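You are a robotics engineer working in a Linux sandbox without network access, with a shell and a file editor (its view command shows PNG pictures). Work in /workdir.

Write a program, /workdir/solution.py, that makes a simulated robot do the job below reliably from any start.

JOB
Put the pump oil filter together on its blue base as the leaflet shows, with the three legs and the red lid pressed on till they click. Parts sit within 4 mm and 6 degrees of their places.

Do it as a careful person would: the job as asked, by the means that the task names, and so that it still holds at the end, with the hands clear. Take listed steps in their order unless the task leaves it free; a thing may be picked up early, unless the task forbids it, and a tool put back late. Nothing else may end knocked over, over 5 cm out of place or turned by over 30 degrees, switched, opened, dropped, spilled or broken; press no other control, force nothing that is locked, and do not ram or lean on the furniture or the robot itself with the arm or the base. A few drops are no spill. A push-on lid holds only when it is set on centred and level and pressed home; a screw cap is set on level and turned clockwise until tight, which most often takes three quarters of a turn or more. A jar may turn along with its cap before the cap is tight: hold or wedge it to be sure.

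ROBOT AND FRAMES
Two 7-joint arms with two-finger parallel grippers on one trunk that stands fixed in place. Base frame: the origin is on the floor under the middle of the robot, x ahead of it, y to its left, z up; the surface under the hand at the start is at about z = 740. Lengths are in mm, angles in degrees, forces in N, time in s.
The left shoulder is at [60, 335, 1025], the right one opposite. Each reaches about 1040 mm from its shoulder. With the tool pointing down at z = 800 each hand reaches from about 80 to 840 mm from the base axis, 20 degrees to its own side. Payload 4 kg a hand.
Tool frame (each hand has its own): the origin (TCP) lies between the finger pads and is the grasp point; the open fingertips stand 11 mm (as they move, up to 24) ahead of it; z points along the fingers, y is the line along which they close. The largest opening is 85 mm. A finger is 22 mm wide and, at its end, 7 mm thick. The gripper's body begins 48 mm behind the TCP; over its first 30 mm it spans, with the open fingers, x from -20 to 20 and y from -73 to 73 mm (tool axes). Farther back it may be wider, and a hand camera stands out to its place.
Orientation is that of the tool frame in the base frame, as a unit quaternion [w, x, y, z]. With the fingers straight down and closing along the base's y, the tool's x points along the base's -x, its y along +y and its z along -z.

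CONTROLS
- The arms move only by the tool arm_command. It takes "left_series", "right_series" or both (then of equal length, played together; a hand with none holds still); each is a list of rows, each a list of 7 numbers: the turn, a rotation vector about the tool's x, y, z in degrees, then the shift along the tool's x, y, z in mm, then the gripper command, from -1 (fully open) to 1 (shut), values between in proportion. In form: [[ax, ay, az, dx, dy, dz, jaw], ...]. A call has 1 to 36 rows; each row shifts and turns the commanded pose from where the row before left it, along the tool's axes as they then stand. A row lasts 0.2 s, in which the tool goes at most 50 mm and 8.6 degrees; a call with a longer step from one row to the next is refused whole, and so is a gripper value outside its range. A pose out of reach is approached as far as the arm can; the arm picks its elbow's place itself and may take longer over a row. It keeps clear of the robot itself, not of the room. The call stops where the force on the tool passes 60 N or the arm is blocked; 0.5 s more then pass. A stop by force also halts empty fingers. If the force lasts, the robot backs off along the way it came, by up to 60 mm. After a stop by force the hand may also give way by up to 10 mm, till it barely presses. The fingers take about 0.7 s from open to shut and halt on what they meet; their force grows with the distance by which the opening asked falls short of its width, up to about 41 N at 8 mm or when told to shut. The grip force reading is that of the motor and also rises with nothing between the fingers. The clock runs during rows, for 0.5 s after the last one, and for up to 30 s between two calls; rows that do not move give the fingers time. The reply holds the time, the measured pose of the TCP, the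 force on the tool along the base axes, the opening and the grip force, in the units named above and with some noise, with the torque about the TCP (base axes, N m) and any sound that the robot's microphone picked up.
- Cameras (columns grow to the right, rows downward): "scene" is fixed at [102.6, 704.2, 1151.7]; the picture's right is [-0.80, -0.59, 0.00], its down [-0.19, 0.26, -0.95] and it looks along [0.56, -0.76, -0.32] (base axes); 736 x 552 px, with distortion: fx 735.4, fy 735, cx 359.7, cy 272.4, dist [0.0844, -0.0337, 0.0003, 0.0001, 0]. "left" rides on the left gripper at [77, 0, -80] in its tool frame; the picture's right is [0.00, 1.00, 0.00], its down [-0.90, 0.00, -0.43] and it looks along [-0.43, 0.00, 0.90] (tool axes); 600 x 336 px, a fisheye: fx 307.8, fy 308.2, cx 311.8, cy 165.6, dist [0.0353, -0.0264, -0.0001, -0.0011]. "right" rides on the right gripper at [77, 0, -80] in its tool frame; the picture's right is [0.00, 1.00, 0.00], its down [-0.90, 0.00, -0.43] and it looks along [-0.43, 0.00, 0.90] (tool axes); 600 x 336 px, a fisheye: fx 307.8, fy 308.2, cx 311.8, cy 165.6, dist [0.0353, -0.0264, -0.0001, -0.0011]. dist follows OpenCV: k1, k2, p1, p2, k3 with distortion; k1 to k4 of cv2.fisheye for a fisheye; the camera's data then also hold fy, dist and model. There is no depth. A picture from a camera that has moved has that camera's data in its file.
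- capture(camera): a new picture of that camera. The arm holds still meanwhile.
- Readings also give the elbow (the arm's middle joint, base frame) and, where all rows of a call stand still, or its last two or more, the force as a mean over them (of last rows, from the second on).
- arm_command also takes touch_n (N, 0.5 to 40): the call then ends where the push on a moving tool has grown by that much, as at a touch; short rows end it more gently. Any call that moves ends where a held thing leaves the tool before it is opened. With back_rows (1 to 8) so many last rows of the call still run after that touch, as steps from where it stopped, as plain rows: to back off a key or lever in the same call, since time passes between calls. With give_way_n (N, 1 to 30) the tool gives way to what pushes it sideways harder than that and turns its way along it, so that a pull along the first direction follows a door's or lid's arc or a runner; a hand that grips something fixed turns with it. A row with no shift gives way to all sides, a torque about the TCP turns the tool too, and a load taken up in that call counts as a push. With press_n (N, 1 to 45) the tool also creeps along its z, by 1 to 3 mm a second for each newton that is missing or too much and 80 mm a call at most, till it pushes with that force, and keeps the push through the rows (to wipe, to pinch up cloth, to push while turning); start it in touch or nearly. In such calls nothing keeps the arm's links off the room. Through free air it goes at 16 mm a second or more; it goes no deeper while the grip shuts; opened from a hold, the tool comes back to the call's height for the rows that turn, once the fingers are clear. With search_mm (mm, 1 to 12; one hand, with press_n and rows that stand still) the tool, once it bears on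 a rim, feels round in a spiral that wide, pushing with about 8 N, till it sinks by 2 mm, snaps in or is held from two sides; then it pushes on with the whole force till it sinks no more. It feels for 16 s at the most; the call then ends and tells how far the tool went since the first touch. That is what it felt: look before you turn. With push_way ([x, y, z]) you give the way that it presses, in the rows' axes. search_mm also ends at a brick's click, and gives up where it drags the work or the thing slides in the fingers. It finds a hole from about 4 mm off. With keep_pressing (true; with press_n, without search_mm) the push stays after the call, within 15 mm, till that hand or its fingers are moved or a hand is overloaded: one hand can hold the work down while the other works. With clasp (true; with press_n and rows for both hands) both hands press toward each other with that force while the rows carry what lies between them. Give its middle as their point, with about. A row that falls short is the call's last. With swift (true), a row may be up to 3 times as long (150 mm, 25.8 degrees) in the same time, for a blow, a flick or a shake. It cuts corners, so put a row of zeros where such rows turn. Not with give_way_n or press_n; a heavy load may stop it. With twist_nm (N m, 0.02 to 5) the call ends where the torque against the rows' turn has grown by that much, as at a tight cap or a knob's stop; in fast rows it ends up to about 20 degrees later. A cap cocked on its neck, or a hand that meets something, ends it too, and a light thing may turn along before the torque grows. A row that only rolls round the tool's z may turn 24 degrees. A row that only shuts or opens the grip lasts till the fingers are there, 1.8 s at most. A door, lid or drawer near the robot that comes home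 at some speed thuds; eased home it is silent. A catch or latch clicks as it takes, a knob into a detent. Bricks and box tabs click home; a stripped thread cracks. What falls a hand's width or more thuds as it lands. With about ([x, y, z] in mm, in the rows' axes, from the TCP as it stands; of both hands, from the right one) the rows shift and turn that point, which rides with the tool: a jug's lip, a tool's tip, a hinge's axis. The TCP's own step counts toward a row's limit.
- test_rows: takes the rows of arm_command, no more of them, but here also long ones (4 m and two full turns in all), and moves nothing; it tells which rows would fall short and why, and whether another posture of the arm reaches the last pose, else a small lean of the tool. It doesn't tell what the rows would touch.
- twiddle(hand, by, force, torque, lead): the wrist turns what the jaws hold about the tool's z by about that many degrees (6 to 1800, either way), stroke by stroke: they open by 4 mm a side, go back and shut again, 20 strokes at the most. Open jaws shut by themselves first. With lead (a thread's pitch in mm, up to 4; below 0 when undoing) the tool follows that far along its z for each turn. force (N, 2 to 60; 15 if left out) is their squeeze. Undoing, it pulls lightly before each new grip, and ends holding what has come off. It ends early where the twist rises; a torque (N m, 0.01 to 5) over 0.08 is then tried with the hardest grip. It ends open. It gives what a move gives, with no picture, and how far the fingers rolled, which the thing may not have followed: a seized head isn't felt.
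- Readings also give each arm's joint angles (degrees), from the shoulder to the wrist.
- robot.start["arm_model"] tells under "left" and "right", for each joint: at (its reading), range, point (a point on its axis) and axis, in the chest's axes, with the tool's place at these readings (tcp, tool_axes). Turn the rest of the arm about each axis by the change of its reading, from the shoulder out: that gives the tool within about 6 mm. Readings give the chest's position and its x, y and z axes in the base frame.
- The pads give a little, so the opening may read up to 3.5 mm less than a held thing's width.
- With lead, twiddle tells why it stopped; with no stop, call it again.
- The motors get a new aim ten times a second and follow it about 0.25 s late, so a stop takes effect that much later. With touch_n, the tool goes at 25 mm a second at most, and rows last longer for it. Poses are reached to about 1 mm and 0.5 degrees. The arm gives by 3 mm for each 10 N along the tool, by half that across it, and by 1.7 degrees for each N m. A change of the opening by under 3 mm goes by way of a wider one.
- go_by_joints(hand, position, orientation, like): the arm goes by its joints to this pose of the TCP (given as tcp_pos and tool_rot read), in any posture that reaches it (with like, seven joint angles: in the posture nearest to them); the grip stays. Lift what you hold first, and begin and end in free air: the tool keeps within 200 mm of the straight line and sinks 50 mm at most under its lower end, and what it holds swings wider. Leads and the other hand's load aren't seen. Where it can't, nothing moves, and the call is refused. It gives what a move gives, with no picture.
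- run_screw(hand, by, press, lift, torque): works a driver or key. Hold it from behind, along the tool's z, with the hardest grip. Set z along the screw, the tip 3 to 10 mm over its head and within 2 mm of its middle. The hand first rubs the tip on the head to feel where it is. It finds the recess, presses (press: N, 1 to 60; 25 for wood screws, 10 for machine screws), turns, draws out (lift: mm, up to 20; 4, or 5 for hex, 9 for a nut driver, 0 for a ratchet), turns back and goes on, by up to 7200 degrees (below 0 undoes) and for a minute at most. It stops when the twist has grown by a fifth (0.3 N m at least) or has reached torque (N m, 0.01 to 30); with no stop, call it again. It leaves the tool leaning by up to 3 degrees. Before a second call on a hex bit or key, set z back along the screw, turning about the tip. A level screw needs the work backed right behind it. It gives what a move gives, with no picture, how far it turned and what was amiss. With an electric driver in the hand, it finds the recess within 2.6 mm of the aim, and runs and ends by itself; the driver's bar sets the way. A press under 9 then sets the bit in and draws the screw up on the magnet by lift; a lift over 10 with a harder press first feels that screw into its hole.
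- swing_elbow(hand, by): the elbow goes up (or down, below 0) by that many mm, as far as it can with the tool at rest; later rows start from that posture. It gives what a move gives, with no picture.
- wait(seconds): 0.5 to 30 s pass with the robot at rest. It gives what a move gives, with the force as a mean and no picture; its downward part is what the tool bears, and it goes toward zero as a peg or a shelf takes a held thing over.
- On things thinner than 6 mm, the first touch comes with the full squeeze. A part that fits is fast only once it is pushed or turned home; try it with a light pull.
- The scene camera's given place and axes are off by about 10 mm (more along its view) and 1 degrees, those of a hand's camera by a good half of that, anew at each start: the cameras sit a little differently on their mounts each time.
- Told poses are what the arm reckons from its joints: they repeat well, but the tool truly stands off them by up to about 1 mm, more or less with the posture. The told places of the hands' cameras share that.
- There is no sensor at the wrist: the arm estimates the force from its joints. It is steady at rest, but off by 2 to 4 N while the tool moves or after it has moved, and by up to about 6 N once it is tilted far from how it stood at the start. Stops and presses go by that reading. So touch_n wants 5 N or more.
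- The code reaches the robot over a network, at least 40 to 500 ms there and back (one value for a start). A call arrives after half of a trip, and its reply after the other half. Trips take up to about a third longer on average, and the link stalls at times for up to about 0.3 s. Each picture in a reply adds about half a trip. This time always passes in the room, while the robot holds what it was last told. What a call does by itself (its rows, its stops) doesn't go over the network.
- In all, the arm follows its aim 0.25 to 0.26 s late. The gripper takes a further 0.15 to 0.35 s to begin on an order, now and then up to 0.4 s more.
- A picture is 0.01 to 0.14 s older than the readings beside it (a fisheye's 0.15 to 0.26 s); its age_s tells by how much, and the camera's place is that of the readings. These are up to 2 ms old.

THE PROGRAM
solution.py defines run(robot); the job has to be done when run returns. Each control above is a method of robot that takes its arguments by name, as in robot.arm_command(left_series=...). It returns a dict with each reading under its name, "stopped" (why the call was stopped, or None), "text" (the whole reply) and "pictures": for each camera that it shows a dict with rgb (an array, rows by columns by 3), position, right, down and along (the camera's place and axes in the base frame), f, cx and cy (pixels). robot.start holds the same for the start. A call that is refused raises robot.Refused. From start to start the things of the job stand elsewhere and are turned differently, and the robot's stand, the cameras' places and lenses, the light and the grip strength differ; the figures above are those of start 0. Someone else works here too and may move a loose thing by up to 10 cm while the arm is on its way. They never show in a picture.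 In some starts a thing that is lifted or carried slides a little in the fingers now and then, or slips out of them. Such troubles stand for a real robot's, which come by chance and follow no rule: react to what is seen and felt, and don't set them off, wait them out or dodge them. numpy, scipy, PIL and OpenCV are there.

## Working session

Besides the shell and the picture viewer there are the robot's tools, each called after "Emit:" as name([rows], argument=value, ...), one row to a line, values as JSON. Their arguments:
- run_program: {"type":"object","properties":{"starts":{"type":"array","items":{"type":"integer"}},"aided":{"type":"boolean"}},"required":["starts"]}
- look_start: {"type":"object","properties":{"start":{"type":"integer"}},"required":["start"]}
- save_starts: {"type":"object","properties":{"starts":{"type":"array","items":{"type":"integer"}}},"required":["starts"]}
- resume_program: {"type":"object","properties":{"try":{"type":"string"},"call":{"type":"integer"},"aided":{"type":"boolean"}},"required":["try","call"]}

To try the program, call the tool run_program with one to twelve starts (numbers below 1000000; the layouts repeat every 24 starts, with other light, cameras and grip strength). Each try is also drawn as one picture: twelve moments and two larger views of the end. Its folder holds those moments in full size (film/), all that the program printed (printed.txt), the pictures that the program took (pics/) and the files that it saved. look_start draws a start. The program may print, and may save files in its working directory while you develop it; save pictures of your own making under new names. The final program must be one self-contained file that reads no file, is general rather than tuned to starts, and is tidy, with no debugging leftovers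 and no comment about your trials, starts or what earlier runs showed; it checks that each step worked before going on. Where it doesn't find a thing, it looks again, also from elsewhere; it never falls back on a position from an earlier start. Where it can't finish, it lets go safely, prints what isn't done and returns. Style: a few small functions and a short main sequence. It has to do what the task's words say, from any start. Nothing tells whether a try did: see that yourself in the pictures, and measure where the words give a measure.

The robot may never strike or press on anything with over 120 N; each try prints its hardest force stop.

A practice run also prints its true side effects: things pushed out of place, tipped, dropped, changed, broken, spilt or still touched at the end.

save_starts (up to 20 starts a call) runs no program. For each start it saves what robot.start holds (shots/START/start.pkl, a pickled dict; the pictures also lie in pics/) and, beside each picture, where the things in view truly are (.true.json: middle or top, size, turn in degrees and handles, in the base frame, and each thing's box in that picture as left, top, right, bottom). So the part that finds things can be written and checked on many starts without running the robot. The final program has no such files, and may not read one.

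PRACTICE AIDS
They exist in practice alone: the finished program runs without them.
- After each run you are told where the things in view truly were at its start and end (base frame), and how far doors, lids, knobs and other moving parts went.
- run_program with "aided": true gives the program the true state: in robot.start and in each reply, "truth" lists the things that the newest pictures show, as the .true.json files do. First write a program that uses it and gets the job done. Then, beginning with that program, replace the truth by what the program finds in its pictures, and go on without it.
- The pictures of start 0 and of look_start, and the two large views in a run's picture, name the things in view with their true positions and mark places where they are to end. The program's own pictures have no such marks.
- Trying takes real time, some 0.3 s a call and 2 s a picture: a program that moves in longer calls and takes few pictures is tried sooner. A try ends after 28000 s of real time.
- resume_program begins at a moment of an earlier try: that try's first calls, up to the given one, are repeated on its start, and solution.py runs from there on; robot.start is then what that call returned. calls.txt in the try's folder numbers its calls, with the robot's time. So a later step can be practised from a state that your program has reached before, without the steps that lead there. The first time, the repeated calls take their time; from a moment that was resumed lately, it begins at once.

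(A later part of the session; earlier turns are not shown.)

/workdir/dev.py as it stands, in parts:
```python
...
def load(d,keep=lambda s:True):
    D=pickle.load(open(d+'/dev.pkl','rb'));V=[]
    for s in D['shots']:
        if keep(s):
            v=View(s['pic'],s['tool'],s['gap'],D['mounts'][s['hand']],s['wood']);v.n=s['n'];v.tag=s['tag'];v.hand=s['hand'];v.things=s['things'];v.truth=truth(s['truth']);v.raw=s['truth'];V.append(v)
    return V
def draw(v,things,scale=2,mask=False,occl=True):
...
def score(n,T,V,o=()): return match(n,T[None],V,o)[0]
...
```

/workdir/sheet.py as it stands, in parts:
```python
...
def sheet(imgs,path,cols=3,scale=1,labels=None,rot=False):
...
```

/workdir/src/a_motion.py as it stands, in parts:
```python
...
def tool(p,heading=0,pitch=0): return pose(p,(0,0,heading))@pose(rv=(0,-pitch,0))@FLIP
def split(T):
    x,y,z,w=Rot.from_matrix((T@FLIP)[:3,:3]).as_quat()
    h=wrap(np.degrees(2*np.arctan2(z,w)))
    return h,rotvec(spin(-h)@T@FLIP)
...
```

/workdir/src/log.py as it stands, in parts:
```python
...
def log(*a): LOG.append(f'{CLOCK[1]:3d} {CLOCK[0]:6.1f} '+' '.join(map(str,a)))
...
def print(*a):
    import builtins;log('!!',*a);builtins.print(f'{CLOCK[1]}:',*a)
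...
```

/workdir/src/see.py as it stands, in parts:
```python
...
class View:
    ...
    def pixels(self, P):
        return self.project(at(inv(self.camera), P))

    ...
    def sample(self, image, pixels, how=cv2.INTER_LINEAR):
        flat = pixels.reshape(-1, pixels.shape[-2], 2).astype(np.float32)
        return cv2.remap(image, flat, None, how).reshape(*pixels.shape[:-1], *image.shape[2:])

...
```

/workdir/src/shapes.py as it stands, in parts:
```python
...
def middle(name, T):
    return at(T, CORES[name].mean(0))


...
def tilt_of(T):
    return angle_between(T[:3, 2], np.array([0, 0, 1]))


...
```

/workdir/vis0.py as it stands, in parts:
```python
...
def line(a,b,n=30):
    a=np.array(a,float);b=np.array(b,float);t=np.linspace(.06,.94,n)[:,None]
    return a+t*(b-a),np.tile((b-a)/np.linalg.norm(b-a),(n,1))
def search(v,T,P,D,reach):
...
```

View /workdir/start0/pics/000_scene.png

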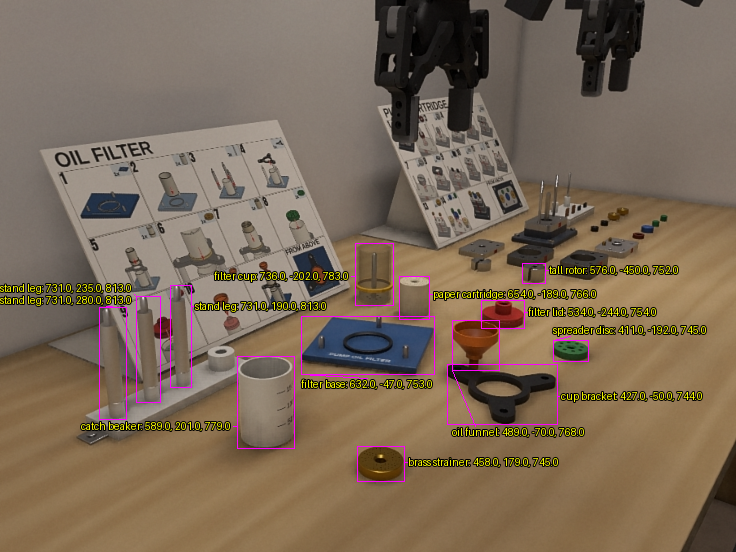

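```bash
cd /workdir && ./L 014_start12 100 120 a; echo; ./L 014_start17 70 200 | cut -c1-150 | head -70; echo; ./L 014_start5 32 50 a
```

```text
100 INSPECT None True True leg@[666. 111.5 752.5] t0.1 ERR[-0.1 0.5 1.5] t0 off [0.1 0.3 1.5]
100 == PLAN leg left grasp [ 0. 0. 88.] lean 0 head 4 seat
101 l take.travel 10 [731.6 330.5 941.3] F [ 0.6 -0.3 1.9] gap 28.4 q [ -4 59 -16 30 13 91 -8] 
103 l shift.take 4 [730.1 330.9 884.2] F [0.5 0.1 0.5] gap 28.4 q [ -5 60 -17 40 15 82 -13] 
104 l shift.take 12 {'touch_n': 8} [730.2 331.6 840.4] F [0.4 0.6 2.2] gap 28.4 q [ -5 62 -16 44 15 76 -14] 
106 l take.grip 1 [730.4 331.5 840.7] F [-0.4 0.8 2. ] gap 15.6 q [ -5 62 -16 44 15 76 -14] 
107 l bring.travel 35 [589.5 40.3 880.2] F [ 1.6 -0.2 1.2] gap 15.6 q [ 21 49 -18 63 14 69 -37] 
108 in_fingers 0.67 leg@[585.9 40.7 765.2] t2.1 ERR[ -2.1 0.5 -23.8] t0 moved [ -2.6 0.1 -26.3]
109 l bring.travel 6 [588.9 40.9 907.5] F [-0.4 -0.2 -2. ] gap 15.6 q [ 21 46 -18 64 15 70 -37] 
110 in_fingers 0.80 leg@[584.2 40.9 791.1] t3.0 ERR[ -2.9 -0.1 -22.9] t2 moved [-5.2 0.2 -1.4]
111 l bring.travel 7 [587.7 40.4 908.8] F [ 0.7 -0.2 0.6] gap 15.6 q [ 21 44 -19 69 17 65 -40] 
112 in_fingers 0.77 leg@[589.6 40.3 792.3] t0.2 ERR[ -1.5 0.4 -22.7] t5 moved [ 0. 0. -0.]
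113 l put.lower 4 [587.3 41.2 902.3] F [-0.2 0.4 1. ] gap 15.6 q [ 21 45 -18 69 17 64 -41] 
114 l put.lower 16 {'touch_n': 8} [588. 40.8 862.9] F [ 0.3 -0.2 0.3] gap 15.6 q [ 21 47 -18 72 18 59 -41] 
114 lower True off [ 0.4 0.2 -4.6]
115 l assemble.shift 13 {'touch_n': 25} [592.1 39.7 859.9] F [ 0.2 2. 24. ] gap 15.6 q [ 21 47 -17 72 18 58 -42] 
116 l shift.grip 1 [592.1 39.7 859.9] F [ 0.2 -1. 0.6] gap 28.8 q [ 21 47 -17 72 18 58 -41] 
117 l shift.rise 6 [588.5 41. 913.4] F [1.2 0.6 0.3] gap 28.8 q [ 21 44 -18 68 16 66 -39] 
119 l inspect.look_from 5 [589.5 130.8 972.6] F [1.3 0.7 1.6] gap 28.8 q [ 11 36 -19 72 14 70 -30] 
120 INSPECT None False False None off False
120 !! the leg has to be looked for

73 in_fingers 0.86 leg@[601.9 -22.4 791.5] t1.0 ERR[ 0.2 0.3 -0.5] t0 moved [ 0.9 -1.1 -0.3]
75 lower True off [-0.4 0. 0. ]
80 INSPECT None True True leg@[600.6 -20.3 753. ] t0.2 ERR[-0.5 -0.3 2. ] t0 off [ 0.4 -0.2 2. ]
80 == PLAN leg left grasp [ 0. 0. 88.] lean 0 head -1 seat
82 recheck 0.98 leg@[730.1 280.2 752. ] t0.0 ERR[-0.9 0.2 0. ] t0 moved [-0.6 -1. 0. ]
88 in_fingers 0.73 leg@[650.5 67.9 770.8] t5.1 ERR[ -2.8 -0.1 -21.2] t0 moved [ -6.4 -0.1 -21.2]
90 in_fingers 0.79 leg@[656.1 66.4 791.8] t0.2 ERR[ 0.1 -0.4 -21.2] t5 moved [-0. 0. 0.]
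92 lower True off [-0.4 0.3 -4.6]
98 INSPECT None False False None off False
98 !! the leg has to be looked for
112 recheck 0.75 rack@[731. 235.5 740. ] t0.0 moved [-0.3 0.1 0. ]
112 recheck 0.16 leg@[732.6 275.5 752. ] t0.0 ERR[ 10.6 208.5 16. ] t97 moved [ 1.6 -5. 0. ]
112 detect 0.67 leg@[661.6 71.3 760.1] t96.4 ERR[0.2 1.2 4.4] t97
118 settle 0.64 leg@[661.2 71.5 762.5] t96.5 ERR[-0.1 1.7 6.6] t97
118 settle 0.59 leg@[768.8 65.9 760.1] t96.4 ERR[-13.9 1.6 4.4] t97
118 CLOSER leg@[661.2 71.5 762.5] t96.5 ERR[-0.1 1.7 6.6] t97
118 == PLAN leg left grasp [-20.8 0. 61.5] lean 24 head -3 to [392.8 230.8 748. ] t90
127 in_fingers 0.42 leg@[393.2 231.5 767.5] t90.1 ERR[-3.3 -1.9 5.3] t90 moved [-0. -0. 0.]
129 lower True off [0.5 0.5 2.2]
135 settle 0.66 leg@[393.2 231.4 750.2] t89.7 ERR[-3.3 -1. 4.2] t90
135 settle 0.54 leg@[446.8 323.7 750.2] t89.7 ERR[ -6.5 -12.1 4.2] t90
135 CLOSER leg@[393.2 231.4 750.2] t89.7 ERR[-3.3 -1. 4.2] t90
135 == PLAN leg left grasp [-17.8 0. 96.2] lean 42 head 60 to [420. 278. 740.] t0
143 in_fingers 0.82 leg@[420.6 277.3 770.4] t0.4 ERR[-1.6 -2.4 7.4] t1 moved [-0.1 -0.2 8.1]
146 in_fingers 0.84 leg@[419.5 278.6 747.7] t0.2 ERR[-1.4 -1.6 7.7] t1 moved [0.1 0.1 0. ]
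146 lower False off [-0.6 0.6 7.7]
148 in_fingers 0.79 leg@[419.9 277.8 761.5] t0.1 ERR[-2. -1.2 7.5] t1 moved [ 0. 0. -0.]
151 in_fingers 0.87 leg@[420.6 278.3 747.7] t0.4 ERR[-1.7 -1.6 7.7] t1 moved [0. 0. 0.]
153 in_fingers 0.84 leg@[420.2 279.5 745.6] t0.7 ERR[-1.2 -2.1 5.6] t0 moved [0.1 0.1 0.1]
153 lower True off [0. 1.6 5.6]
155 == PLAN leg left grasp [-3.3 0. 89.3] lean 8 head 2 seat
157 recheck 0.75 leg@[422.7 281.5 745.6] t0.7 ERR[1.5 0.8 5.6] t0 moved [ 2.7 1.9 -0. ]
160 recheck 0.75 leg@[423.4 281.3 745.6] t0.7 ERR[2.4 0.7 5.6] t0 moved [ 0.7 -0.1 -0. ]
163 in_fingers 0.73 leg@[652.1 66.6 767. ] t4.8 ERR[ 0.5 1.4 -18. ] t0 moved [ -6.2 -1.5 -24. ]
163 recheck 0.88 base@[599.3 41.3 740. ] t0.0 ERR[-1.8 -0.2 -0. ] t0 moved [-1.7 -0.6 -0. ]
165 in_fingers 0.80 leg@[652.3 66.7 793.8] t2.2 ERR[ 1.3 1.1 -16.2] t5 moved [-3. -0.9 1.6]
167 in_fingers 0.82 leg@[656.2 66.5 792.1] t0.2 ERR[ 2.2 1.7 -15.9] t7 moved [ 0.1 -0.2 -0. ]
169 lower True off [ 0.2 0.6 -0.4]
175 INSPECT None False False None off False
175 !! the leg has to be looked for
189 recheck 0.76 rack@[731.3 235.4 740. ] t0.0 moved [ 0.2 -0.1 0. ]
189 recheck 0.18 leg@[732.6 274.1 752. ] t0.0 ERR[ -4.4 197.1 11. ] t91 moved [ 1.4 -6.2 -0. ]
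189 detect 0.68 leg@[676.8 81.8 748. ] t90.0 ERR[ 0.7 1.1 -1. ] t91
195 settle 0.60 leg@[672.5 82.2 748. ] t90.0 ERR[-3.5 1.5 -1. ] t91
195 settle 0.63 leg@[790.6 73.5 748. ] t90.0 ERR[-7.3 0.7 -1. ] t91
195 CLOSER leg@[790.6 73.5 748. ] t90.0 ERR[-7.3 0.7 -1. ] t91
195 == PLAN leg left grasp [23.6 0. 95. ] lean 18 head -6 to [447.2 325.2 748. ] t90

32 MOUNT True [ 79.2 3.6 -95.6] [-0.55, 0.39, 0.17]
32 detect 0.89 base@[701.7 18.4 740. ] t0.0 ERR[ 0.1 -0.5 0. ] t0
32 detect 0.66 rack@[781.4 285.3 740. ] t0.0
32 detect 0.79 beaker@[719.7 310.9 740. ] t0.0 ERR[0.7 0.9 0. ] t0
32 detect 0.88 bracket@[433.9 46.7 740. ] t0.0 ERR[ 0.7 0.2 -0. ] t0
32 detect 0.85 cup@[ 685.3 -149.9 740. ] t0.0 ERR[0.3 0.1 0. ] t0
32 detect 0.86 strainer@[689.9 218.8 740. ] t0.0 ERR[-0.1 0.8 0. ] t0
32 detect 0.79 cartridge@[ 579.5 -124.2 740. ] t0.0 ERR[ 0.5 -0.2 0. ] t0
32 detect 0.87 spreader@[ 705.5 -285.4 740. ] t0.0 ERR[ 0.5 -0.4 0. ] t0
32 detect 0.85 lid@[ 587.1 -241.7 740. ] t0.0 ERR[ 0.1 -0.7 0. ] t0
32 detect 0.81 funnel@[571.1 347.6 740. ] t0.0 ERR[ 0.1 0.6 -0. ] t0
32 == PLAN beaker left grasp [-2.8 0. 73.3] lean 8 head -9 seat
33 r make_way.park 23 [ 401.2 -451.6 1050.1] F [-1.6 0. 1. ] gap 85.3 q [-28 9 -9 97 1 75 18] 
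34 swing [111.9, -364.0, 1441.0] [-28 9 -9 97 1 75 18]
35 l take.travel 16 [716.4 310.2 873.9] F [-2.1 -0.2 0.9] gap 77.2 q [ -8 52 -21 61 18 62 -3] 
37 l shift.take 3 [716.2 310.9 858.1] F [-0.9 -0.3 1.9] gap 77.2 q [ -8 53 -21 62 18 60 -3] 
38 l shift.take 12 {'touch_n': 8} [716.4 310.5 813.1] F [-1.7 -0.6 1. ] gap 77.2 q [ -8 56 -20 65 19 55 -3] 
40 l take.grip 1 [716.8 310.9 813.6] F [-0.3 -0.7 3.7] gap 54.7 q [ -8 56 -20 65 19 54 -3] 
41 l bring.travel 25 [700.6 18.7 852.3] F [-1. -0.3 0.3] gap 5.4 q [ 21 62 -17 43 18 70 -23] STOP stopped in row 25 (left hand): the held thing left the tool; the comma 
42 in_fingers 0.21 beaker@[702.2 18.4 753.3] t0.3 ERR[ -4.6 -26.7 -1.9] t3 moved [ -0.1 -0.1 -25.4]
43 l put.lower 4 [699.7 18.1 851.7] F [-2.1 -0.6 6.3] gap 5.4 q [ 21 61 -17 45 19 68 -23] 
44 l put.lower 5 {'touch_n': 8} [700.9 17.6 851.4] F [-1.6 -0.3 1.7] gap 5.4 q [ 21 61 -17 45 18 68 -23] STOP touch 
44 lower True off [ 1.9 -1.9 1.4]
45 l shift.grip 1 [700.5 17.2 850.5] F [-0.8 -0.8 1.2] gap 67.3 q [ 21 61 -17 45 18 68 -23] 
46 l shift.rise 6 [700.5 16.8 921.1] F [-2.7 0.1 0.6] gap 67.3 q [ 22 58 -17 37 17 78 -21] 
48 l inspect.look_from 5 [719.9 105.4 980.7] F [-0.4 -0.4 -0.6] gap 67.3 q [ 14 54 -18 35 16 84 -12] 
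49 INSPECT None False False None off False
49 !! the beaker has to be looked for
50 l overview.look_from 11 [ 469.5 219.7 1039.8] F [-1.2 -0.1 0.5] gap 85.3 q [ 0 11 -20 97 8 63 -23] 
```

```bash
cd /workdir && grep -h "in_fingers" runs/01[34]*/log.txt | awk '{print $5}' | cut -d@ -f1 | sort | uniq -c; grep -H "in_fingers" runs/01[34]*/log.txt | python3 -c "
import sys,re
for l in sys.stdin:
    m=re.search(r'ERR\[(.*?)\].*moved \[(.*?)\]',l)
    if not m: print('noerr',l.strip()[:150]); continue
    e=[float(x) for x in m[1].split()];mv=[float(x) for x in m[2].split()]
    s=float(l.split()[4] if l.split()[3]=='in_fingers' else l.split()[3])
    if max(map(abs,e))>2.2 or max(map(abs,mv))>3 or s<0.6: print(re.sub(' +',' ',l.strip()).replace('runs/','').replace('/log.txt','')[:160])
"; cat sheet.py; cat slips.py
```

```text
     25 beaker
     32 bracket
     20 cartridge
     23 cup
     76 funnel
     96 leg
     17 lid
     16 spreader
     15 strainer
013_start0: 61 140.4 in_fingers 0.49 leg@[564.8 -30.7 792.2] t0.3 ERR[-0.2 1.5 0.2] t0 moved [-0.1 -0.2 -0.1]
013_start0: 77 168.8 in_fingers 0.70 leg@[647.3 -91.5 792. ] t0.4 ERR[-2.4 0.6 -0. ] t0 moved [ 0.2 -0. -0.1]
013_start0: 93 194.6 in_fingers 0.52 leg@[669.7 10.5 793.3] t0.4 ERR[-1.4 0.9 -0.7] t0 moved [ 0. -0.1 -0. ]
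013_start0:137 279.3 in_fingers 0.78 cup@[629.2 -34.7 874.3] t1.6 ERR[-0.4 0.1 1.3] t1 moved [ 2.2 0.1 -13.1]
013_start0:248 487.4 in_fingers 0.63 funnel@[631.2 -34.1 976.2] t3.8 ERR[-0.7 -0.5 5.9] t4 moved [ 3.2 -1.5 3.3]
013_start0:251 493.0 in_fingers 0.70 funnel@[629.5 -34.3 933.3] t0.9 ERR[ 0.9 -1.7 5.2] t2 moved [ 0.6 -0.3 -0.3]
013_start0:253 495.0 in_fingers 0.69 funnel@[611.4 -21.3 973.2] t0.6 ERR[ 0.8 -1.6 5.1] t3 moved [-0.1 0.1 -0.2]
013_start0:255 497.4 in_fingers 0.71 funnel@[610.8 -21.2 972.5] t0.1 ERR[ 0.8 -2.1 4.5] t2 moved [-0.1 0. -0.2]
013_start0:257 499.9 in_fingers 0.70 funnel@[609.5 -21.9 973.2] t0.8 ERR[ 1.2 -1.9 5.1] t3 moved [-0.1 0. -0.1]
013_start0:259 502.4 in_fingers 0.56 funnel@[613.6 -23.1 976.5] t4.6 ERR[ 1.9 -2.4 7.2] t3 moved [ 3.7 -1.7 2.8]
013_start0:261 508.4 in_fingers 0.64 funnel@[605.5 -18.8 972.5] t0.4 ERR[-4.1 0.3 7.5] t3 moved [0.2 0. 0. ]
013_start0:263 511.0 in_fingers 0.63 funnel@[606. -17.9 972.9] t0.7 ERR[-3.7 0.6 6.9] t3 moved [ 0.1 -0. -0.1]
013_start0:266 515.8 in_fingers 0.63 funnel@[627.8 -33.3 953.3] t0.1 ERR[-4.3 0.7 7.2] t3 moved [ 0. -0. -0.1]
013_start0:268 533.1 in_fingers 0.63 funnel@[628.2 -33.5 953. ] t0.4 ERR[-3.8 0.8 7. ] t3 moved [ 0. -0. -0.1]
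013_start0:270 535.2 in_fingers 0.65 funnel@[605.9 -18.2 966.8] t1.1 ERR[-3.4 0.1 6.7] t2 moved [ 0. -0. -0.]
013_start0:272 537.7 in_fingers 0.62 funnel@[606.6 -17.6 973.8] t0.6 ERR[-3.9 0.1 6.8] t3 moved [-0. -0. -0.]
013_start0:274 540.2 in_fingers 0.66 funnel@[606.8 -17.9 972.8] t0.3 ERR[-4.3 0.9 6.8] t3 moved [ 0. -0. 0.]
013_start0:276 542.7 in_fingers 0.62 funnel@[606.5 -18.3 973. ] t0.3 ERR[-4.2 0.8 7. ] t3 moved [ 0.1 -0. 0. ]
013_start0:278 545.2 in_fingers 0.62 funnel@[607.2 -18.5 973.2] t0.8 ERR[-3.1 1.1 6.2] t2 moved [ 0.1 -0. 0. ]
013_start0:280 547.7 in_fingers 0.64 funnel@[607. -16.9 973.3] t0.8 ERR[-3.7 0.5 7.2] t2 moved [-0.1 -0. -0.1]
013_start0:283 552.5 in_fingers 0.61 funnel@[627.5 -31.5 953.2] t0.2 ERR[-3.4 0.6 7.1] t3 moved [ 0. -0. 0.]
013_start0:285 569.8 in_fingers 0.62 funnel@[629.3 -33.7 953.2] t0.5 ERR[-4.1 1.2 7.1] t3 moved [0. 0. 0.]
013_start0:287 576.3 in_fingers 0.64 funnel@[726.2 128.5 789.2] t0.5 ERR[-3.4 -1.3 7.2] t3 moved [ 0. 0. -0.]
013_start0:289 578.4 in_fingers 0.66 funnel@[731.7 129.5 796.9] t0.4 ERR[-3.4 -1.1 6.8] t3 moved [0.1 0.1 0.1]
013_start0:292 582.3 in_fingers 0.66 funnel@[731.6 129.7 776.9] t0.5 ERR[-3.8 -1.2 7.8] t4 moved [ 0. 0.1 -0. ]
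013_start0:294 591.0 in_fingers 0.67 funnel@[726.4 129.6 758.8] t1.6 ERR[-3.6 -0.4 7.7] t4 moved [0.1 0.1 0. ]
013_start0:304 612.5 in_fingers 0.70 funnel@[626.4 -31. 970.3] t0.4 ERR[ 1.6 -0.3 4.3] t1 moved [-0.1 0.1 -2.2]
013_start0:307 617.7 in_fingers 0.72 funnel@[627.2 -32.3 932.7] t0.2 ERR[ 1.2 -1.1 3.7] t1 moved [-0. -0. -0.1]
013_start0:309 619.6 in_fingers 0.73 funnel@[628.2 -30.5 972.9] t0.6 ERR[ 0.6 -0.4 3.8] t1 moved [-0.1 0. -0. ]
013_start0:312 625.0 in_fingers 0.74 funnel@[627.3 -32.1 932.7] t0.4 ERR[ 1.2 -0.8 3.6] t1 moved [ 0. -0. -0.1]
013_start0:314 642.3 in_fingers 0.72 funnel@[628.2 -31.2 932.5] t0.6 ERR[0.9 0.2 3.5] t1 moved [-0.2 0.1 0.1]
013_start0:316 644.2 in_fingers 0.74 funnel@[628.2 -29.5 966.4] t0.5 ERR[ 0.5 -0.8 3.4] t2 moved [-0. -0. 0.]
013_start0:319 649.2 in_fingers 0.72 funnel@[627.9 -31.3 932. ] t0.3 ERR[ 0.8 -0.1 3. ] t1 moved [ 0. -0. -0.]
013_start10: 58 178.2 in_fingers 0.85 beaker@[632.4 20.6 777.4] t0.2 ERR[-2.6 -1.5 0.3] t1 moved [0.7 0.5 0.1]
013_start10: 89 245.7 in_fingers 0.70 leg@[691.5 18.8 792.4] t0.2 ERR[-2.5 -1. 0.4] t0 moved [0. 0.1 0.1]
013_start10:126 321.6 in_fingers 0.70 funnel@[730. 180. 796.4] t0.4 ERR[-3.8 -5.3 4.4] t10 moved [-0.2 -0. -0.3]
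013_start10:129 327.1 in_fingers 0.71 funnel@[730.5 179.3 769.9] t0.2 ERR[-3.7 -4.8 2.9] t10 moved [-0.1 0. -0.2]
013_start10:131 330.2 in_fingers 0.74 funnel@[730.2 180.3 796.7] t0.3 ERR[-3.7 -4.5 2.6] t10 moved [-0. 0.1 -0.2]
013_start10:134 335.6 in_fingers 0.72 funnel@[729.1 179.8 769.8] t0.4 ERR[-3.6 -5.3 2.7] t10 moved [ 0. 0. -0.1]
013_start10:136 353.9 in_fingers 0.71 funnel@[729.9 173.5 768.5] t0.6 ERR[-3.6 -4.7 1.5] t10 moved [-0.1 -0.1 0.3]
013_start10:138 357.0 in_fingers 0.76 funnel@[727.5 179.3 790.6] t0.7 ERR[-3.9 -4.6 1.5] t9 moved [ 0. -0. 0.3]
013_start10:140 360.1 in_fingers 0.75 funnel@[730.4 180.5 796.6] t0.4 ERR[-4.3 -4.6 1.5] t9 moved [ 0.1 -0. 0.1]
013_start10:143 365.5 in_fingers 0.72 funnel@[730.9 179.2 769.5] t0.2 ERR[-4.3 -4.8 2.5] t10 moved [ 0.1 -0. 0.1]
013_start10:145 383.7 in_fingers 0.70 funnel@[727.8 174.9 767.9] t0.5 ERR[-4.6 -4.1 1.9] t11 moved [0. 0. 0.2]
013_start10:147 388.6 in_fingers 0.74 funnel@[580.8 213.4 771.4] t62.6 ERR[ 5.8 3.5 27.2] t52 moved [0.1 0.1 0. ]
013_start10:149 391.3 in_fingers 0.74 funnel@[583.4 212.4 777.7] t63.1 ERR[ 6.3 3.6 27.2] t53 moved [ 0.2 0.1 -0. ]
013_start10:214 560.0 in_fingers 0.60 funnel@[730.1 179.2 796.5] t0.3 ERR[-2.7 -5.7 4.5] t12 moved [-0.2 -0.2 0. ]
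013_start10:217 565.3 in_fingers 0.63 funnel@[730.2 178.1 768.8] t0.8 ERR[-3.3 -6.4 2.8] t12 moved [-0.7 -0.6 -1.8]
013_start10:219 568.3 in_fingers 0.63 funnel@[730.4 181.2 796.3] t0.1 ERR[-3.5 -5.8 2.2] t13 moved [-0. 0. -0.2]
013_start10:222 573.8 in_fingers 0.63 funnel@[730.3 179.1 768.7] t0.2 ERR[-3.5 -5.9 2.6] t13 moved [-0. 0. -0.1]
013_start10:336 849.0 in_fingers 0.61 funnel@[632.8 22.1 973.2] t0.4 ERR[-2.3 1.7 -1.8] t2 moved [ 0.1 -0. 0.1]
013_start3:108 246.4 in_fingers 0.77 bracket@[443.4 -8.2 900.5] t0.1 ERR[-0.5 -2.4 0.3] t0 moved [ 0.5 -0.1 0.6]
013_start3:111 251.2 in_fingers 0.77 bracket@[443.3 -8.4 873.8] t0.1 ERR[-0.6 -2.5 0.7] t0 moved [0.1 0.1 0.4]
013_start3:113 253.6 in_fingers 0.78 bracket@[442.7 -9.5 899.3] t0.1 ERR[-0.2 -2.7 0.1] t0 moved [-0. -0. -0.1]
013_start3:116 258.3 in_fingers 0.71 bracket@[442.3 -10.1 870.9] t0.1 ERR[-0.6 -2.3 -0.3] t0 moved [0. 0. 0.1]
013_start3:201 426.0 in_fingers 0.60 lid@[443. -7.4 916.9] t0.5 ERR[-2. -0.4 -1.3] t9 moved [ 0.4 0.1 -7.1]
013_start4: 73 165.7 in_fingers 0.74 leg@[606.9 -88.2 793.9] t3.3 ERR[-1.3 1.3 3.9] t0 moved [-2.5 3.1 3.7]
013_start4: 75 168.0 in_fingers 0.68 leg@[611. -91.2 792.4] t0.1 ERR[-0.9 0.9 3.4] t3 moved [-0.1 -0. -0. ]
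013_start4: 78 172.1 in_fingers 0.51 leg@[610.2 -90. 771.1] t1.1 ERR[-1.4 1. 4.1] t2 moved [-0.8 1. 1.1]
013_start4: 80 174.1 in_fingers 0.70 leg@[611. -90.5 792.3] t0.2 ERR[-1.8 1.7 4.3] t3 moved [-0.1 0. 0. ]
013_start4: 83 178.2 in_fingers 0.42 leg@[609.4 -89.6 768.7] t2.1 ERR[-1.3 2. 1.7] t1 moved [-1.5 1.9 -2.5]
013_start4: 98 212.0 in_fingers 0.50 leg@[ 593.2 -193.4 791.4] t0.1 ERR[-0.9 0.5 0.4] t0 moved [-0.1 -0.1 -0. ]
013_start4:115 245.4 in_fingers 0.63 bracket@[ 634.5 -148. 898.6] t0.4 ERR[ 0.6 -1.6 3.1] t3 moved [ 0.2 -0.4 -1. ]
014_start12:108 267.6 in_fingers 0.67 leg@[585.9 40.7 765.2] t2.1 ERR[ -2.1 0.5 -23.8] t0 moved [ -2.6 0.1 -26.3]
014_start12:110 270.3 in_fingers 0.80 leg@[584.2 40.9 791.1] t3.0 ERR[ -2.9 -0.1 -22.9] t2 moved [-5.2 0.2 -1.4]
014_start12:112 273.2 in_fingers 0.77 leg@[589.6 40.3 792.3] t0.2 ERR[ -1.5 0.4 -22.7] t5 moved [ 0. 0. -0.]
014_start12:148 359.0 in_fingers 0.52 leg@[516.1 339.3 762.4] t89.9 ERR[-1.7 1.5 -2.6] t88 moved [ 0.3 0. -7.6]
014_start17: 58 156.4 in_fingers 0.56 leg@[543.8 68.4 792.8] t0.1 ERR[-0.2 0.6 -0.2] t0 moved [-0.1 -0.1 0. ]
014_start17: 88 209.2 in_fingers 0.73 leg@[650.5 67.9 770.8] t5.1 ERR[ -2.8 -0.1 -21.2] t0 moved [ -6.4 -0.1 -21.2]
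014_start17: 90 212.3 in_fingers 0.79 leg@[656.1 66.4 791.8] t0.2 ERR[ 0.1 -0.4 -21.2] t5 moved [-0. 0. 0.]
014_start17:127 291.9 in_fingers 0.42 leg@[393.2 231.5 767.5] t90.1 ERR[-3.3 -1.9 5.3] t90 moved [-0. -0. 0.]
014_start17:143 324.3 in_fingers 0.82 leg@[420.6 277.3 770.4] t0.4 ERR[-1.6 -2.4 7.4] t1 moved [-0.1 -0.2 8.1]
014_start17:146 328.4 in_fingers 0.84 leg@[419.5 278.6 747.7] t0.2 ERR[-1.4 -1.6 7.7] t1 moved [0.1 0.1 0. ]
014_start17:148 330.3 in_fingers 0.79 leg@[419.9 277.8 761.5] t0.1 ERR[-2. -1.2 7.5] t1 moved [ 0. 0. -0.]
014_start17:151 333.8 in_fingers 0.87 leg@[420.6 278.3 747.7] t0.4 ERR[-1.7 -1.6 7.7] t1 moved [0. 0. 0.]
014_start17:153 351.1 in_fingers 0.84 leg@[420.2 279.5 745.6] t0.7 ERR[-1.2 -2.1 5.6] t0 moved [0.1 0.1 0.1]
014_start17:163 372.8 in_fingers 0.73 leg@[652.1 66.6 767. ] t4.8 ERR[ 0.5 1.4 -18. ] t0 moved [ -6.2 -1.5 -24. ]
014_start17:165 375.3 in_fingers 0.80 leg@[652.3 66.7 793.8] t2.2 ERR[ 1.3 1.1 -16.2] t5 moved [-3. -0.9 1.6]
014_start17:167 377.8 in_fingers 0.82 leg@[656.2 66.5 792.1] t0.2 ERR[ 2.2 1.7 -15.9] t7 moved [ 0.1 -0.2 -0. ]
014_start17:203 452.3 in_fingers 0.48 leg@[445.9 324.5 770. ] t90.1 ERR[-2.1 -5.4 3.9] t93 moved [-0.1 0. 0. ]
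014_start18: 42 125.9 in_fingers 0.85 beaker@[628.4 -8. 780.2] t0.3 ERR[-3.5 -0.8 0.1] t0 moved [ 0.4 -0.2 0.4]
014_start18: 44 128.1 in_fingers 0.86 beaker@[625.6 -8.5 779.8] t0.4 ERR[-3.1 -0.7 0.6] t1 moved [ 0.2 -0.1 0.3]
014_start18: 59 156.7 in_fingers 0.74 leg@[584.3 -53.5 792.4] t0.2 ERR[-2.5 0.5 0.4] t0 moved [ 0. -0.1 -0. ]
014_start18: 75 185.1 in_fingers 0.83 leg@[685.4 -28.5 792.1] t0.2 ERR[-3.5 -1.3 0.1] t0 moved [-0.1 -0.1 0. ]
014_start18: 90 210.4 in_fingers 0.79 leg@[620.5 53.1 790.5] t0.1 ERR[-2.7 -1. 0.5] t0 moved [-0. -0.1 0.1]
014_start18:110 248.5 in_fingers 0.86 funnel@[732.1 130.8 801.1] t2.9 ERR[-3.7 -4. 1.9] t5 moved [2.1 1.9 4.4]
014_start18:113 253.2 in_fingers 0.87 funnel@[730.4 129.3 771.1] t0.4 ERR[-3.3 -3.9 0.1] t2 moved [ 0.1 -0. 0.1]
014_start18:115 255.5 in_fingers 0.87 funnel@[729.9 129.8 796.2] t0.1 ERR[-3.1 -3.3 0.2] t2 moved [ 0. -0. 0.]
014_start18:118 260.0 in_fingers 0.89 funnel@[731. 129.4 771.7] t1.1 ERR[-2.6 -3.4 0.6] t2 moved [0.8 0.7 0.5]
014_start18:129 287.6 in_fingers 0.86 bracket@[627.2 -7. 900.2] t0.2 ERR[-1.8 -2.7 1. ] t0 moved [0.6 0.4 1.1]
014_start18:144 316.7 in_fingers 0.83 cup@[626.2 -7.7 887.1] t0.2 ERR[-2.9 -0.7 0.1] t0 moved [-0.1 -0.5 0. ]
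014_start18:253 525.1 in_fingers 0.78 funnel@[628.9 -5.6 972.8] t0.2 ERR[-3.3 -0.7 0.7] t2 moved [ 0.2 -0.1 0.1]
014_start2: 43 132.2 in_fingers 0.58 beaker@[397.4 303.5 789.9] t90.3 ERR[ 1. -0.6 1.7] t90 moved [0.1 0.2 0.1]
014_start2: 81 205.5 in_fingers 0.97 leg@[626.7 327.2 765. ] t0.9 ERR[ 0.8 -0.8 3. ] t0 moved [ 1.2 -0.1 3. ]
014_start2: 84 209.8 in_fingers 0.78 leg@[626.5 327.4 743.3] t0.2 ERR[ 1.4 -0.4 3.3] t1 moved [-0. 0. -0.]
014_start2: 95 228.4 in_fingers 0.95 leg@[628.2 328.3 755.9] t1.3 ERR[-2. -1.8 -3.1] t0 moved [ 1.4 0.3 -6.8]
014_start2:107 249.7 in_fingers 0.39 leg@[626. 327.8 762. ] t0.1 ERR[-1.9 -2.1 -4. ] t0 moved [ 0. 0. -0.]
014_start2:120 272.8 in_fingers 0.91 leg@[631.3 327.6 767.1] t4.3 ERR[-2.6 -0.4 1.1] t0 moved [ 5.2 -0. 4.5]
014_start2:122 275.2 in_fingers 0.95 leg@[625.9 327.7 761.7] t0.2 ERR[-3.1 -0.1 1.7] t4 moved [-0.1 0. 0. ]
014_start2:183 379.6 in_fingers 0.95 leg@[629.6 327.4 761.8] t3.0 ERR[-2.2 -0.3 1.8] t0 moved [3.8 0.1 0. ]
014_start5: 42 129.6 in_fingers 0.21 beaker@[702.2 18.4 753.3] t0.3 ERR[ -4.6 -26.7 -1.9] t3 moved [ -0.1 -0.1 -25.4]
014_start6:117 268.7 in_fingers 0.87 bracket@[664.6 -58. 900.4] t0.6 ERR[-2.4 -1.2 0.7] t0 moved [0.7 0.1 1.1]
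014_start6:120 273.5 in_fingers 0.86 bracket@[662.5 -57.2 870.9] t0.4 ERR[-2.5 -0.4 0.4] t0 moved [ 0.1 -0. 0.2]
014_start6:175 377.4 in_fingers 0.82 strainer@[662.9 -57.6 955.8] t0.2 ERR[-3.1 0.4 -0.3] t1 moved [-0. -0. -0.]
014_start6:190 407.1 in_fingers 0.56 cartridge@[662. -58.1 961.1] t0.7 ERR[-0.8 0.2 4.8] t1 moved [-0.4 -1. 6.6]
014_start6:192 410.3 in_fingers 0.50 cartridge@[662.9 -57.7 955.9] t0.4 ERR[-0.2 -0.8 4.7] t2 moved [-0.2 -0.1 0. ]
014_start6:194 413.6 in_fingers 0.60 cartridge@[662. -59. 954.8] t0.1 ERR[-0.1 -1. 4.7] t2 moved [-0.1 -0. -0.1]
014_start6:196 418.7 in_fingers 0.62 cartridge@[662.5 -58.7 956.5] t0.7 ERR[-0.8 0.1 5.2] t2 moved [-0. -0.1 -0.1]
014_start6:198 421.6 in_fingers 0.64 cartridge@[662.7 -59.4 954.7] t0.1 ERR[-0.4 -0.5 4.7] t2 moved [-0. -0.1 -0. ]
014_start6:200 424.5 in_fingers 0.61 cartridge@[661.9 -59.4 955.4] t0.2 ERR[-0.2 -0.4 4.3] t2 moved [-0.1 -0. 0. ]
014_start6:216 455.7 in_fingers 0.75 spreader@[661.6 -57.5 954.9] t0.4 ERR[-2.5 -1.5 -0.3] t1 moved [-0.1 -0. 0. ]
014_start6:231 485.0 in_fingers 0.81 lid@[661.8 -59.3 956.3] t2.1 ERR[-3. 0.6 0.2] t2 moved [-0.1 0.1 1.6]
014_start7: 75 188.3 in_fingers 0.70 leg@[385.9 -6.7 795.2] t4.2 ERR[-2.3 1.6 2.2] t0 moved [-3.7 3.8 2.5]
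014_start7: 77 190.8 in_fingers 0.77 leg@[394.3 -14.7 789.8] t5.1 ERR[-0.7 0.1 -0.2] t4 moved [ 5.2 -3.4 -3.1]
014_start9: 72 184.3 in_fingers 0.78 leg@[654.2 -70.3 794.9] t3.0 ERR[-1.4 0.3 2.9] t0 moved [-3.3 2. 3. ]
014_start9: 74 186.8 in_fingers 0.81 leg@[658.1 -73.7 792. ] t0.2 ERR[-2. -0.6 3. ] t3 moved [-0. -0.2 -0. ]
014_start9: 77 191.4 in_fingers 0.79 leg@[657.2 -73.3 769.6] t0.1 ERR[-1.8 -0.2 2.6] t2 moved [ 0.1 -0.1 -0.2]
014_start9: 79 193.8 in_fingers 0.81 leg@[657.4 -73.1 792. ] t0.0 ERR[-1.6 -0. 3. ] t2 moved [ 0. -0.1 -0. ]
014_start9: 82 198.3 in_fingers 0.80 leg@[656.5 -71.9 769.8] t1.0 ERR[-1.8 -0.5 3.8] t1 moved [-1. 0.7 0.8]
014_start9: 84 201.6 in_fingers 0.81 leg@[653.9 -70.3 754.5] t2.9 ERR[-2. 0.2 3.5] t0 moved [-2. 1.4 0.1]
import pickle,sys,numpy as np,cv2
def sheet(imgs,path,cols=3,scale=1,labels=None,rot=False):
    out=[]
    for i,im in enumerate(imgs):
        im=np.ascontiguousarray(im[::-1,::-1] if rot else im)
        if scale!=1: im=cv2.resize(im,None,fx=scale,fy=scale,interpolation=cv2.INTER_CUBIC)
        im=im.copy()
        if im.ndim==2: im=cv2.cvtColor(im,cv2.COLOR_GRAY2RGB)
        cv2.putText(im,str(labels[i] if labels is not None else i),(4,16),0,0.55,(255,255,0),1,cv2.LINE_AA)
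        out.append(im)
    h=max(i.shape[0] for i in out); w=max(i.shape[1] for i in out)
    rows=(len(out)+cols-1)//cols
    W=np.zeros((rows*h,cols*w,3),np.uint8)
    for i,im in enumerate(out): W[(i//cols)*h:(i//cols)*h+im.shape[0],(i%cols)*w:(i%cols)*w+im.shape[1]]=im
    cv2.imwrite(path,W[:,:,::-1])
import pickle,glob,sys,numpy as np
from scipy.spatial.transform import Rotation as Rot
np.set_printoptions(precision=1,suppress=True)
for d in sorted(glob.glob(sys.argv[1])):
    S=pickle.load(open(d+'/shots.pkl','rb'));ref=None
    for s in S:
        if ' ' not in s['tag']: continue
        name,ph=s['tag'].rsplit(' ',1);h=s['hand'];l=s['last']
        p=np.array(l[h+'_tcp_pos']);q=l[h+'_tool_rot'];R=Rot.from_quat([*q[1:],q[0]]).as_matrix()
        ts=[t for t in s['truth'] if t['name']==name]
        if not ts: continue
        t=min(ts,key=lambda t:np.linalg.norm(np.array(t['centre'])-p));c=R.T@(np.array(t['centre'])-p)
        if ph=='at': ref=c
        if ph in('lift','hover','down') and ref is not None and (np.linalg.norm(c-ref)>2.2 or t['tilt']>1): print(d,name,ph,c-ref,t['tilt'],l[h+'_finger_gap'])
```

```bash
cd /workdir && export OMP_NUM_THREADS=1 && cat > t12.py <<'E'
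from dev import *
ims=[];lab=[]
for d,n in (('014_start12',108),('014_start17',88),('014_start9',72)):
    v=load('runs/'+d,lambda s:s['n']==n)[0]
    tr=min([T for nm,T,t in v.truth if nm=='leg'],key=lambda T:norm(T[:3,3]-v.tool[:3,3]))
    ims+=[cv2.resize(v.picture['rgb'],None,fx=2,fy=2,interpolation=cv2.INTER_CUBIC)[150:,350:900],draw(v,[('leg',tr)],mask=True)[150:,350:900]];lab+=[d,f'{score("leg",tr,[v]):.2f}']
sheet(ims[::2]+ims[1::2],'tmp/a.png',3,labels=lab[::2]+lab[1::2])
E
python t12.py
```

```text
(no output)
```

View /workdir/tmp/a.png

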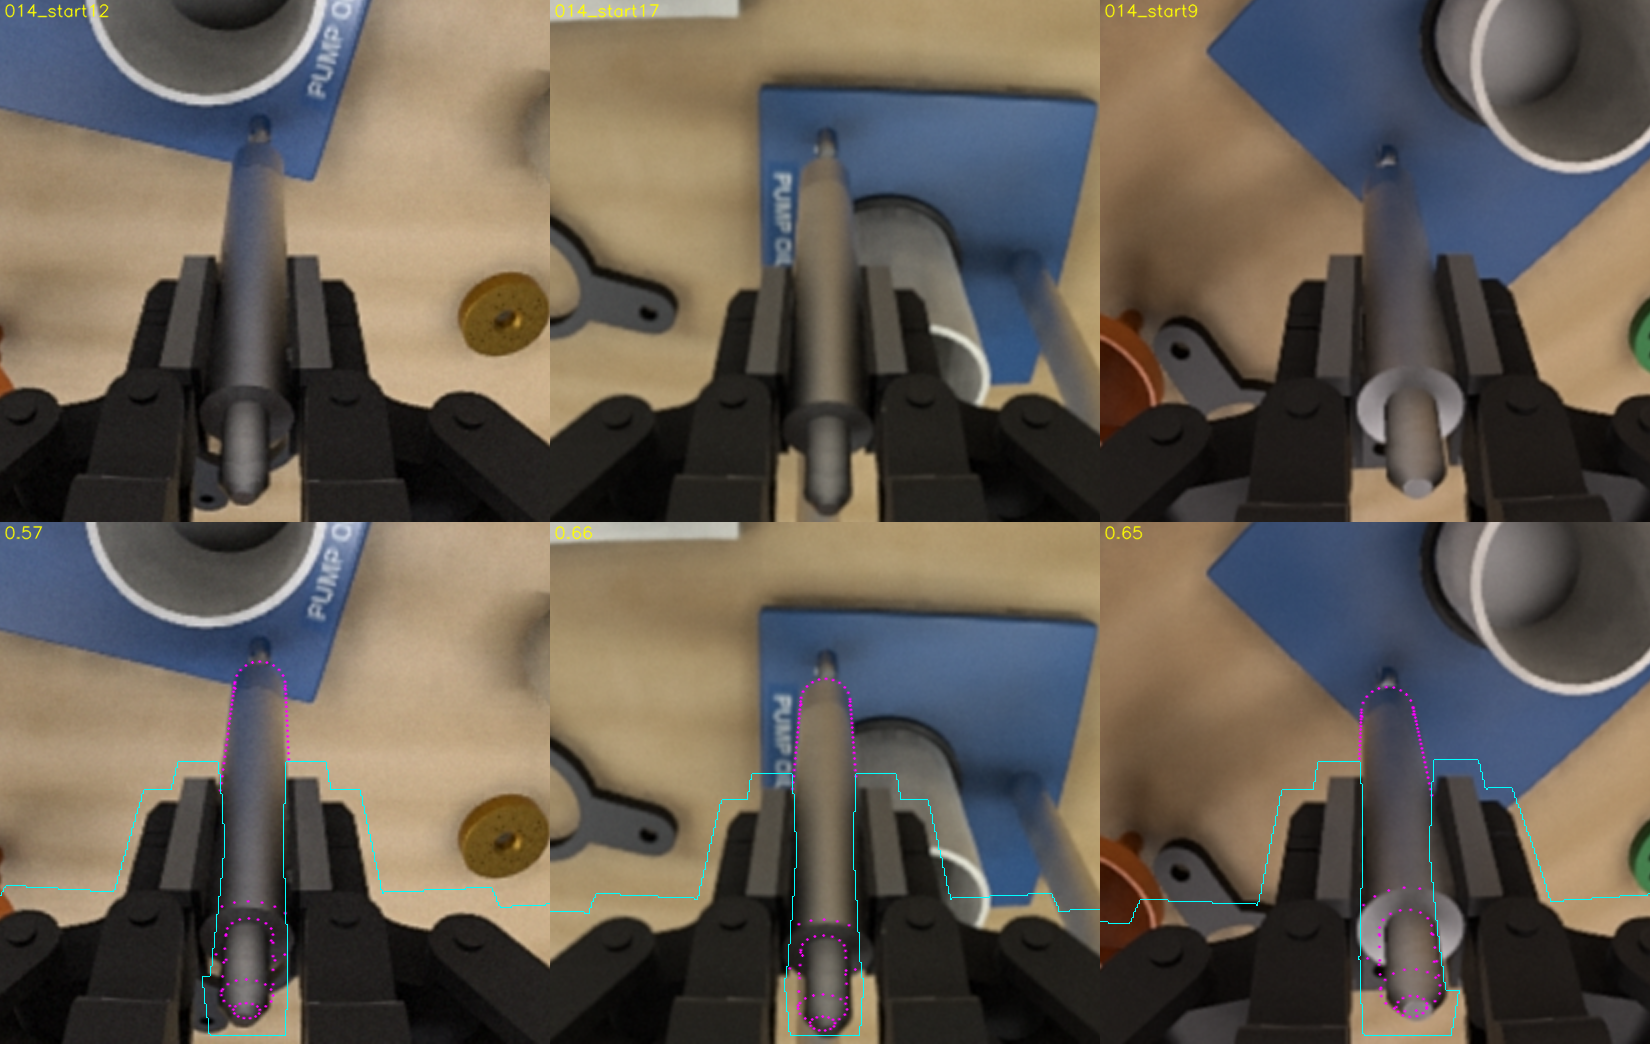

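```bash
cd /workdir && export OMP_NUM_THREADS=1 && cat > t13.py <<'E'
from dev import *
ims=[];lab=[]
for d in sorted(glob.glob('runs/014*')):
    for v in load(d,lambda s:'look_closer' in s['tag']):
        L=[T for n,T in v.things if n=='leg' and tilt_of(T)>10]
        if not L: continue
        c=v.pixels(middle('leg',L[0])[None])[0].astype(int)
        im=cv2.resize(v.picture['rgb'],None,fx=1.3,fy=1.3,interpolation=cv2.INTER_CUBIC);c=(c*1.3).astype(int)
        ims.append(im[:,max(c[0]-210,0):c[0]+210]);lab.append(f'{d[5:]} {v.n}')
sheet(ims,'tmp/a.png',4,labels=lab)
E
python t13.py
```

```text
(no output)
```

View /workdir/tmp/a.png

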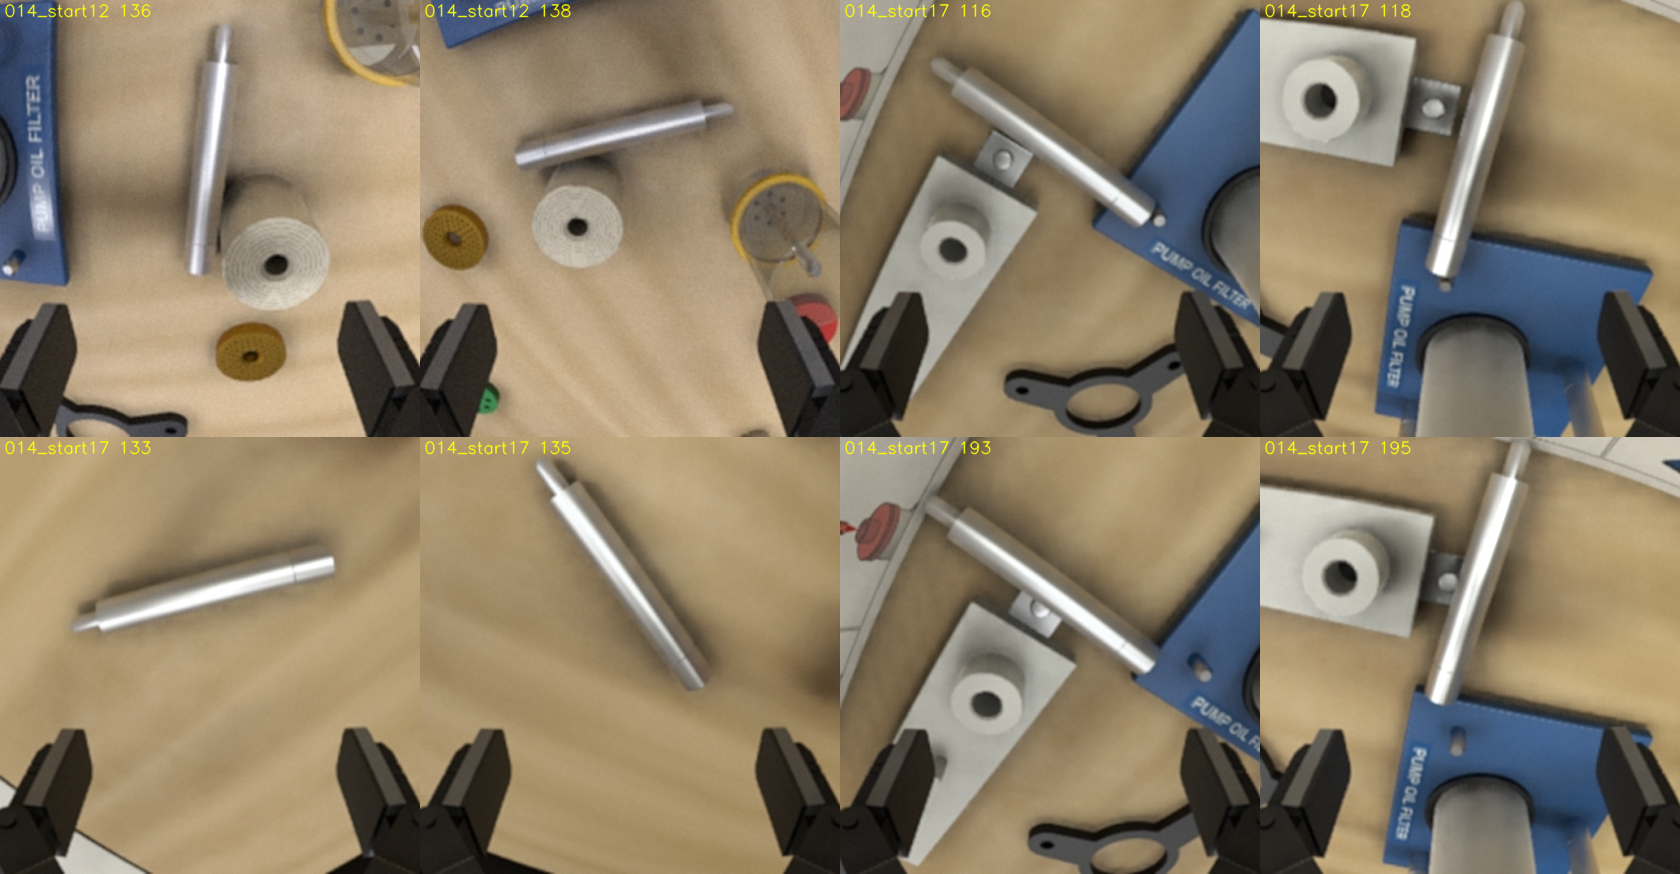

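```bash
cd /workdir && export OMP_NUM_THREADS=1 && cat > t14.py <<'E'
from dev import *
import re
src=open('src/shapes.py').read()
cases=[]
for d in sorted(glob.glob('runs/014*')):
    V=load(d,lambda s:'look_closer' in s['tag'])
    for vs in zip(V[::2],V[1::2]):
        L=[T for n,T in vs[0].things if n=='leg' and tilt_of(T)>10]
        if L: cases.append((d,vs,L[0],[t for t in vs[0].raw if t['name']=='stand leg' and t['tilt']>10][0]))
pickle.dump(cases,open('tmp/legs.pkl','wb'))
for d,vs,T,t in cases:
    print(d,vs[0].n,t['centre'],t['yaw'],t['tilt'],t['foot_top_z'],T[:3,3],T[:3,2])
    # unwrap a strip along the leg
    ims=[]
for d,vs,T,t in cases:
    for v in vs:
        a=T[:3,2];b=np.cross(a,(0,0,1));b/=norm(b)
        s,w=np.meshgrid(np.arange(-15,138,.25),np.arange(-16,16,.25))
        P=T[:3,3]+s[...,None]*a+w[...,None]*b
        im=v.sample(v.picture['rgb'],v.pixels(P)).copy()
        for x in (0,105.8,122): cv2.line(im,(int((x+15)*4),0),(int((x+15)*4),14),(255,0,255))
        for y in (-8,8): cv2.line(im,(0,int((y+16)*4)),(30,int((y+16)*4)),(255,0,255))
        ims.append(im)
sheet(ims,'tmp/a.png',2)
E
python t14.py
```

```text
runs/014_start12 136 [622.0, -73.0, 748.0] 73.0 90 [739.0, 757.0] [679.02 -89.55 748.  ] [-0.96  0.28  0.  ]
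runs/014_start17 116 [722.0, 67.0, 753.0] 90.0 97 [736.0, 770.0] [661.59  71.28 760.07] [ 0.99 -0.06 -0.11]
runs/014_start17 133 [425.0, 284.0, 748.0] 151.0 90 [738.0, 758.0] [393.26 231.26 750.21] [0.5  0.87 0.01]
runs/014_start17 193 [737.0, 77.0, 751.0] 92.0 91 [741.0, 760.0] [676.81  81.83 748.  ] [ 1.   -0.07  0.  ]
```

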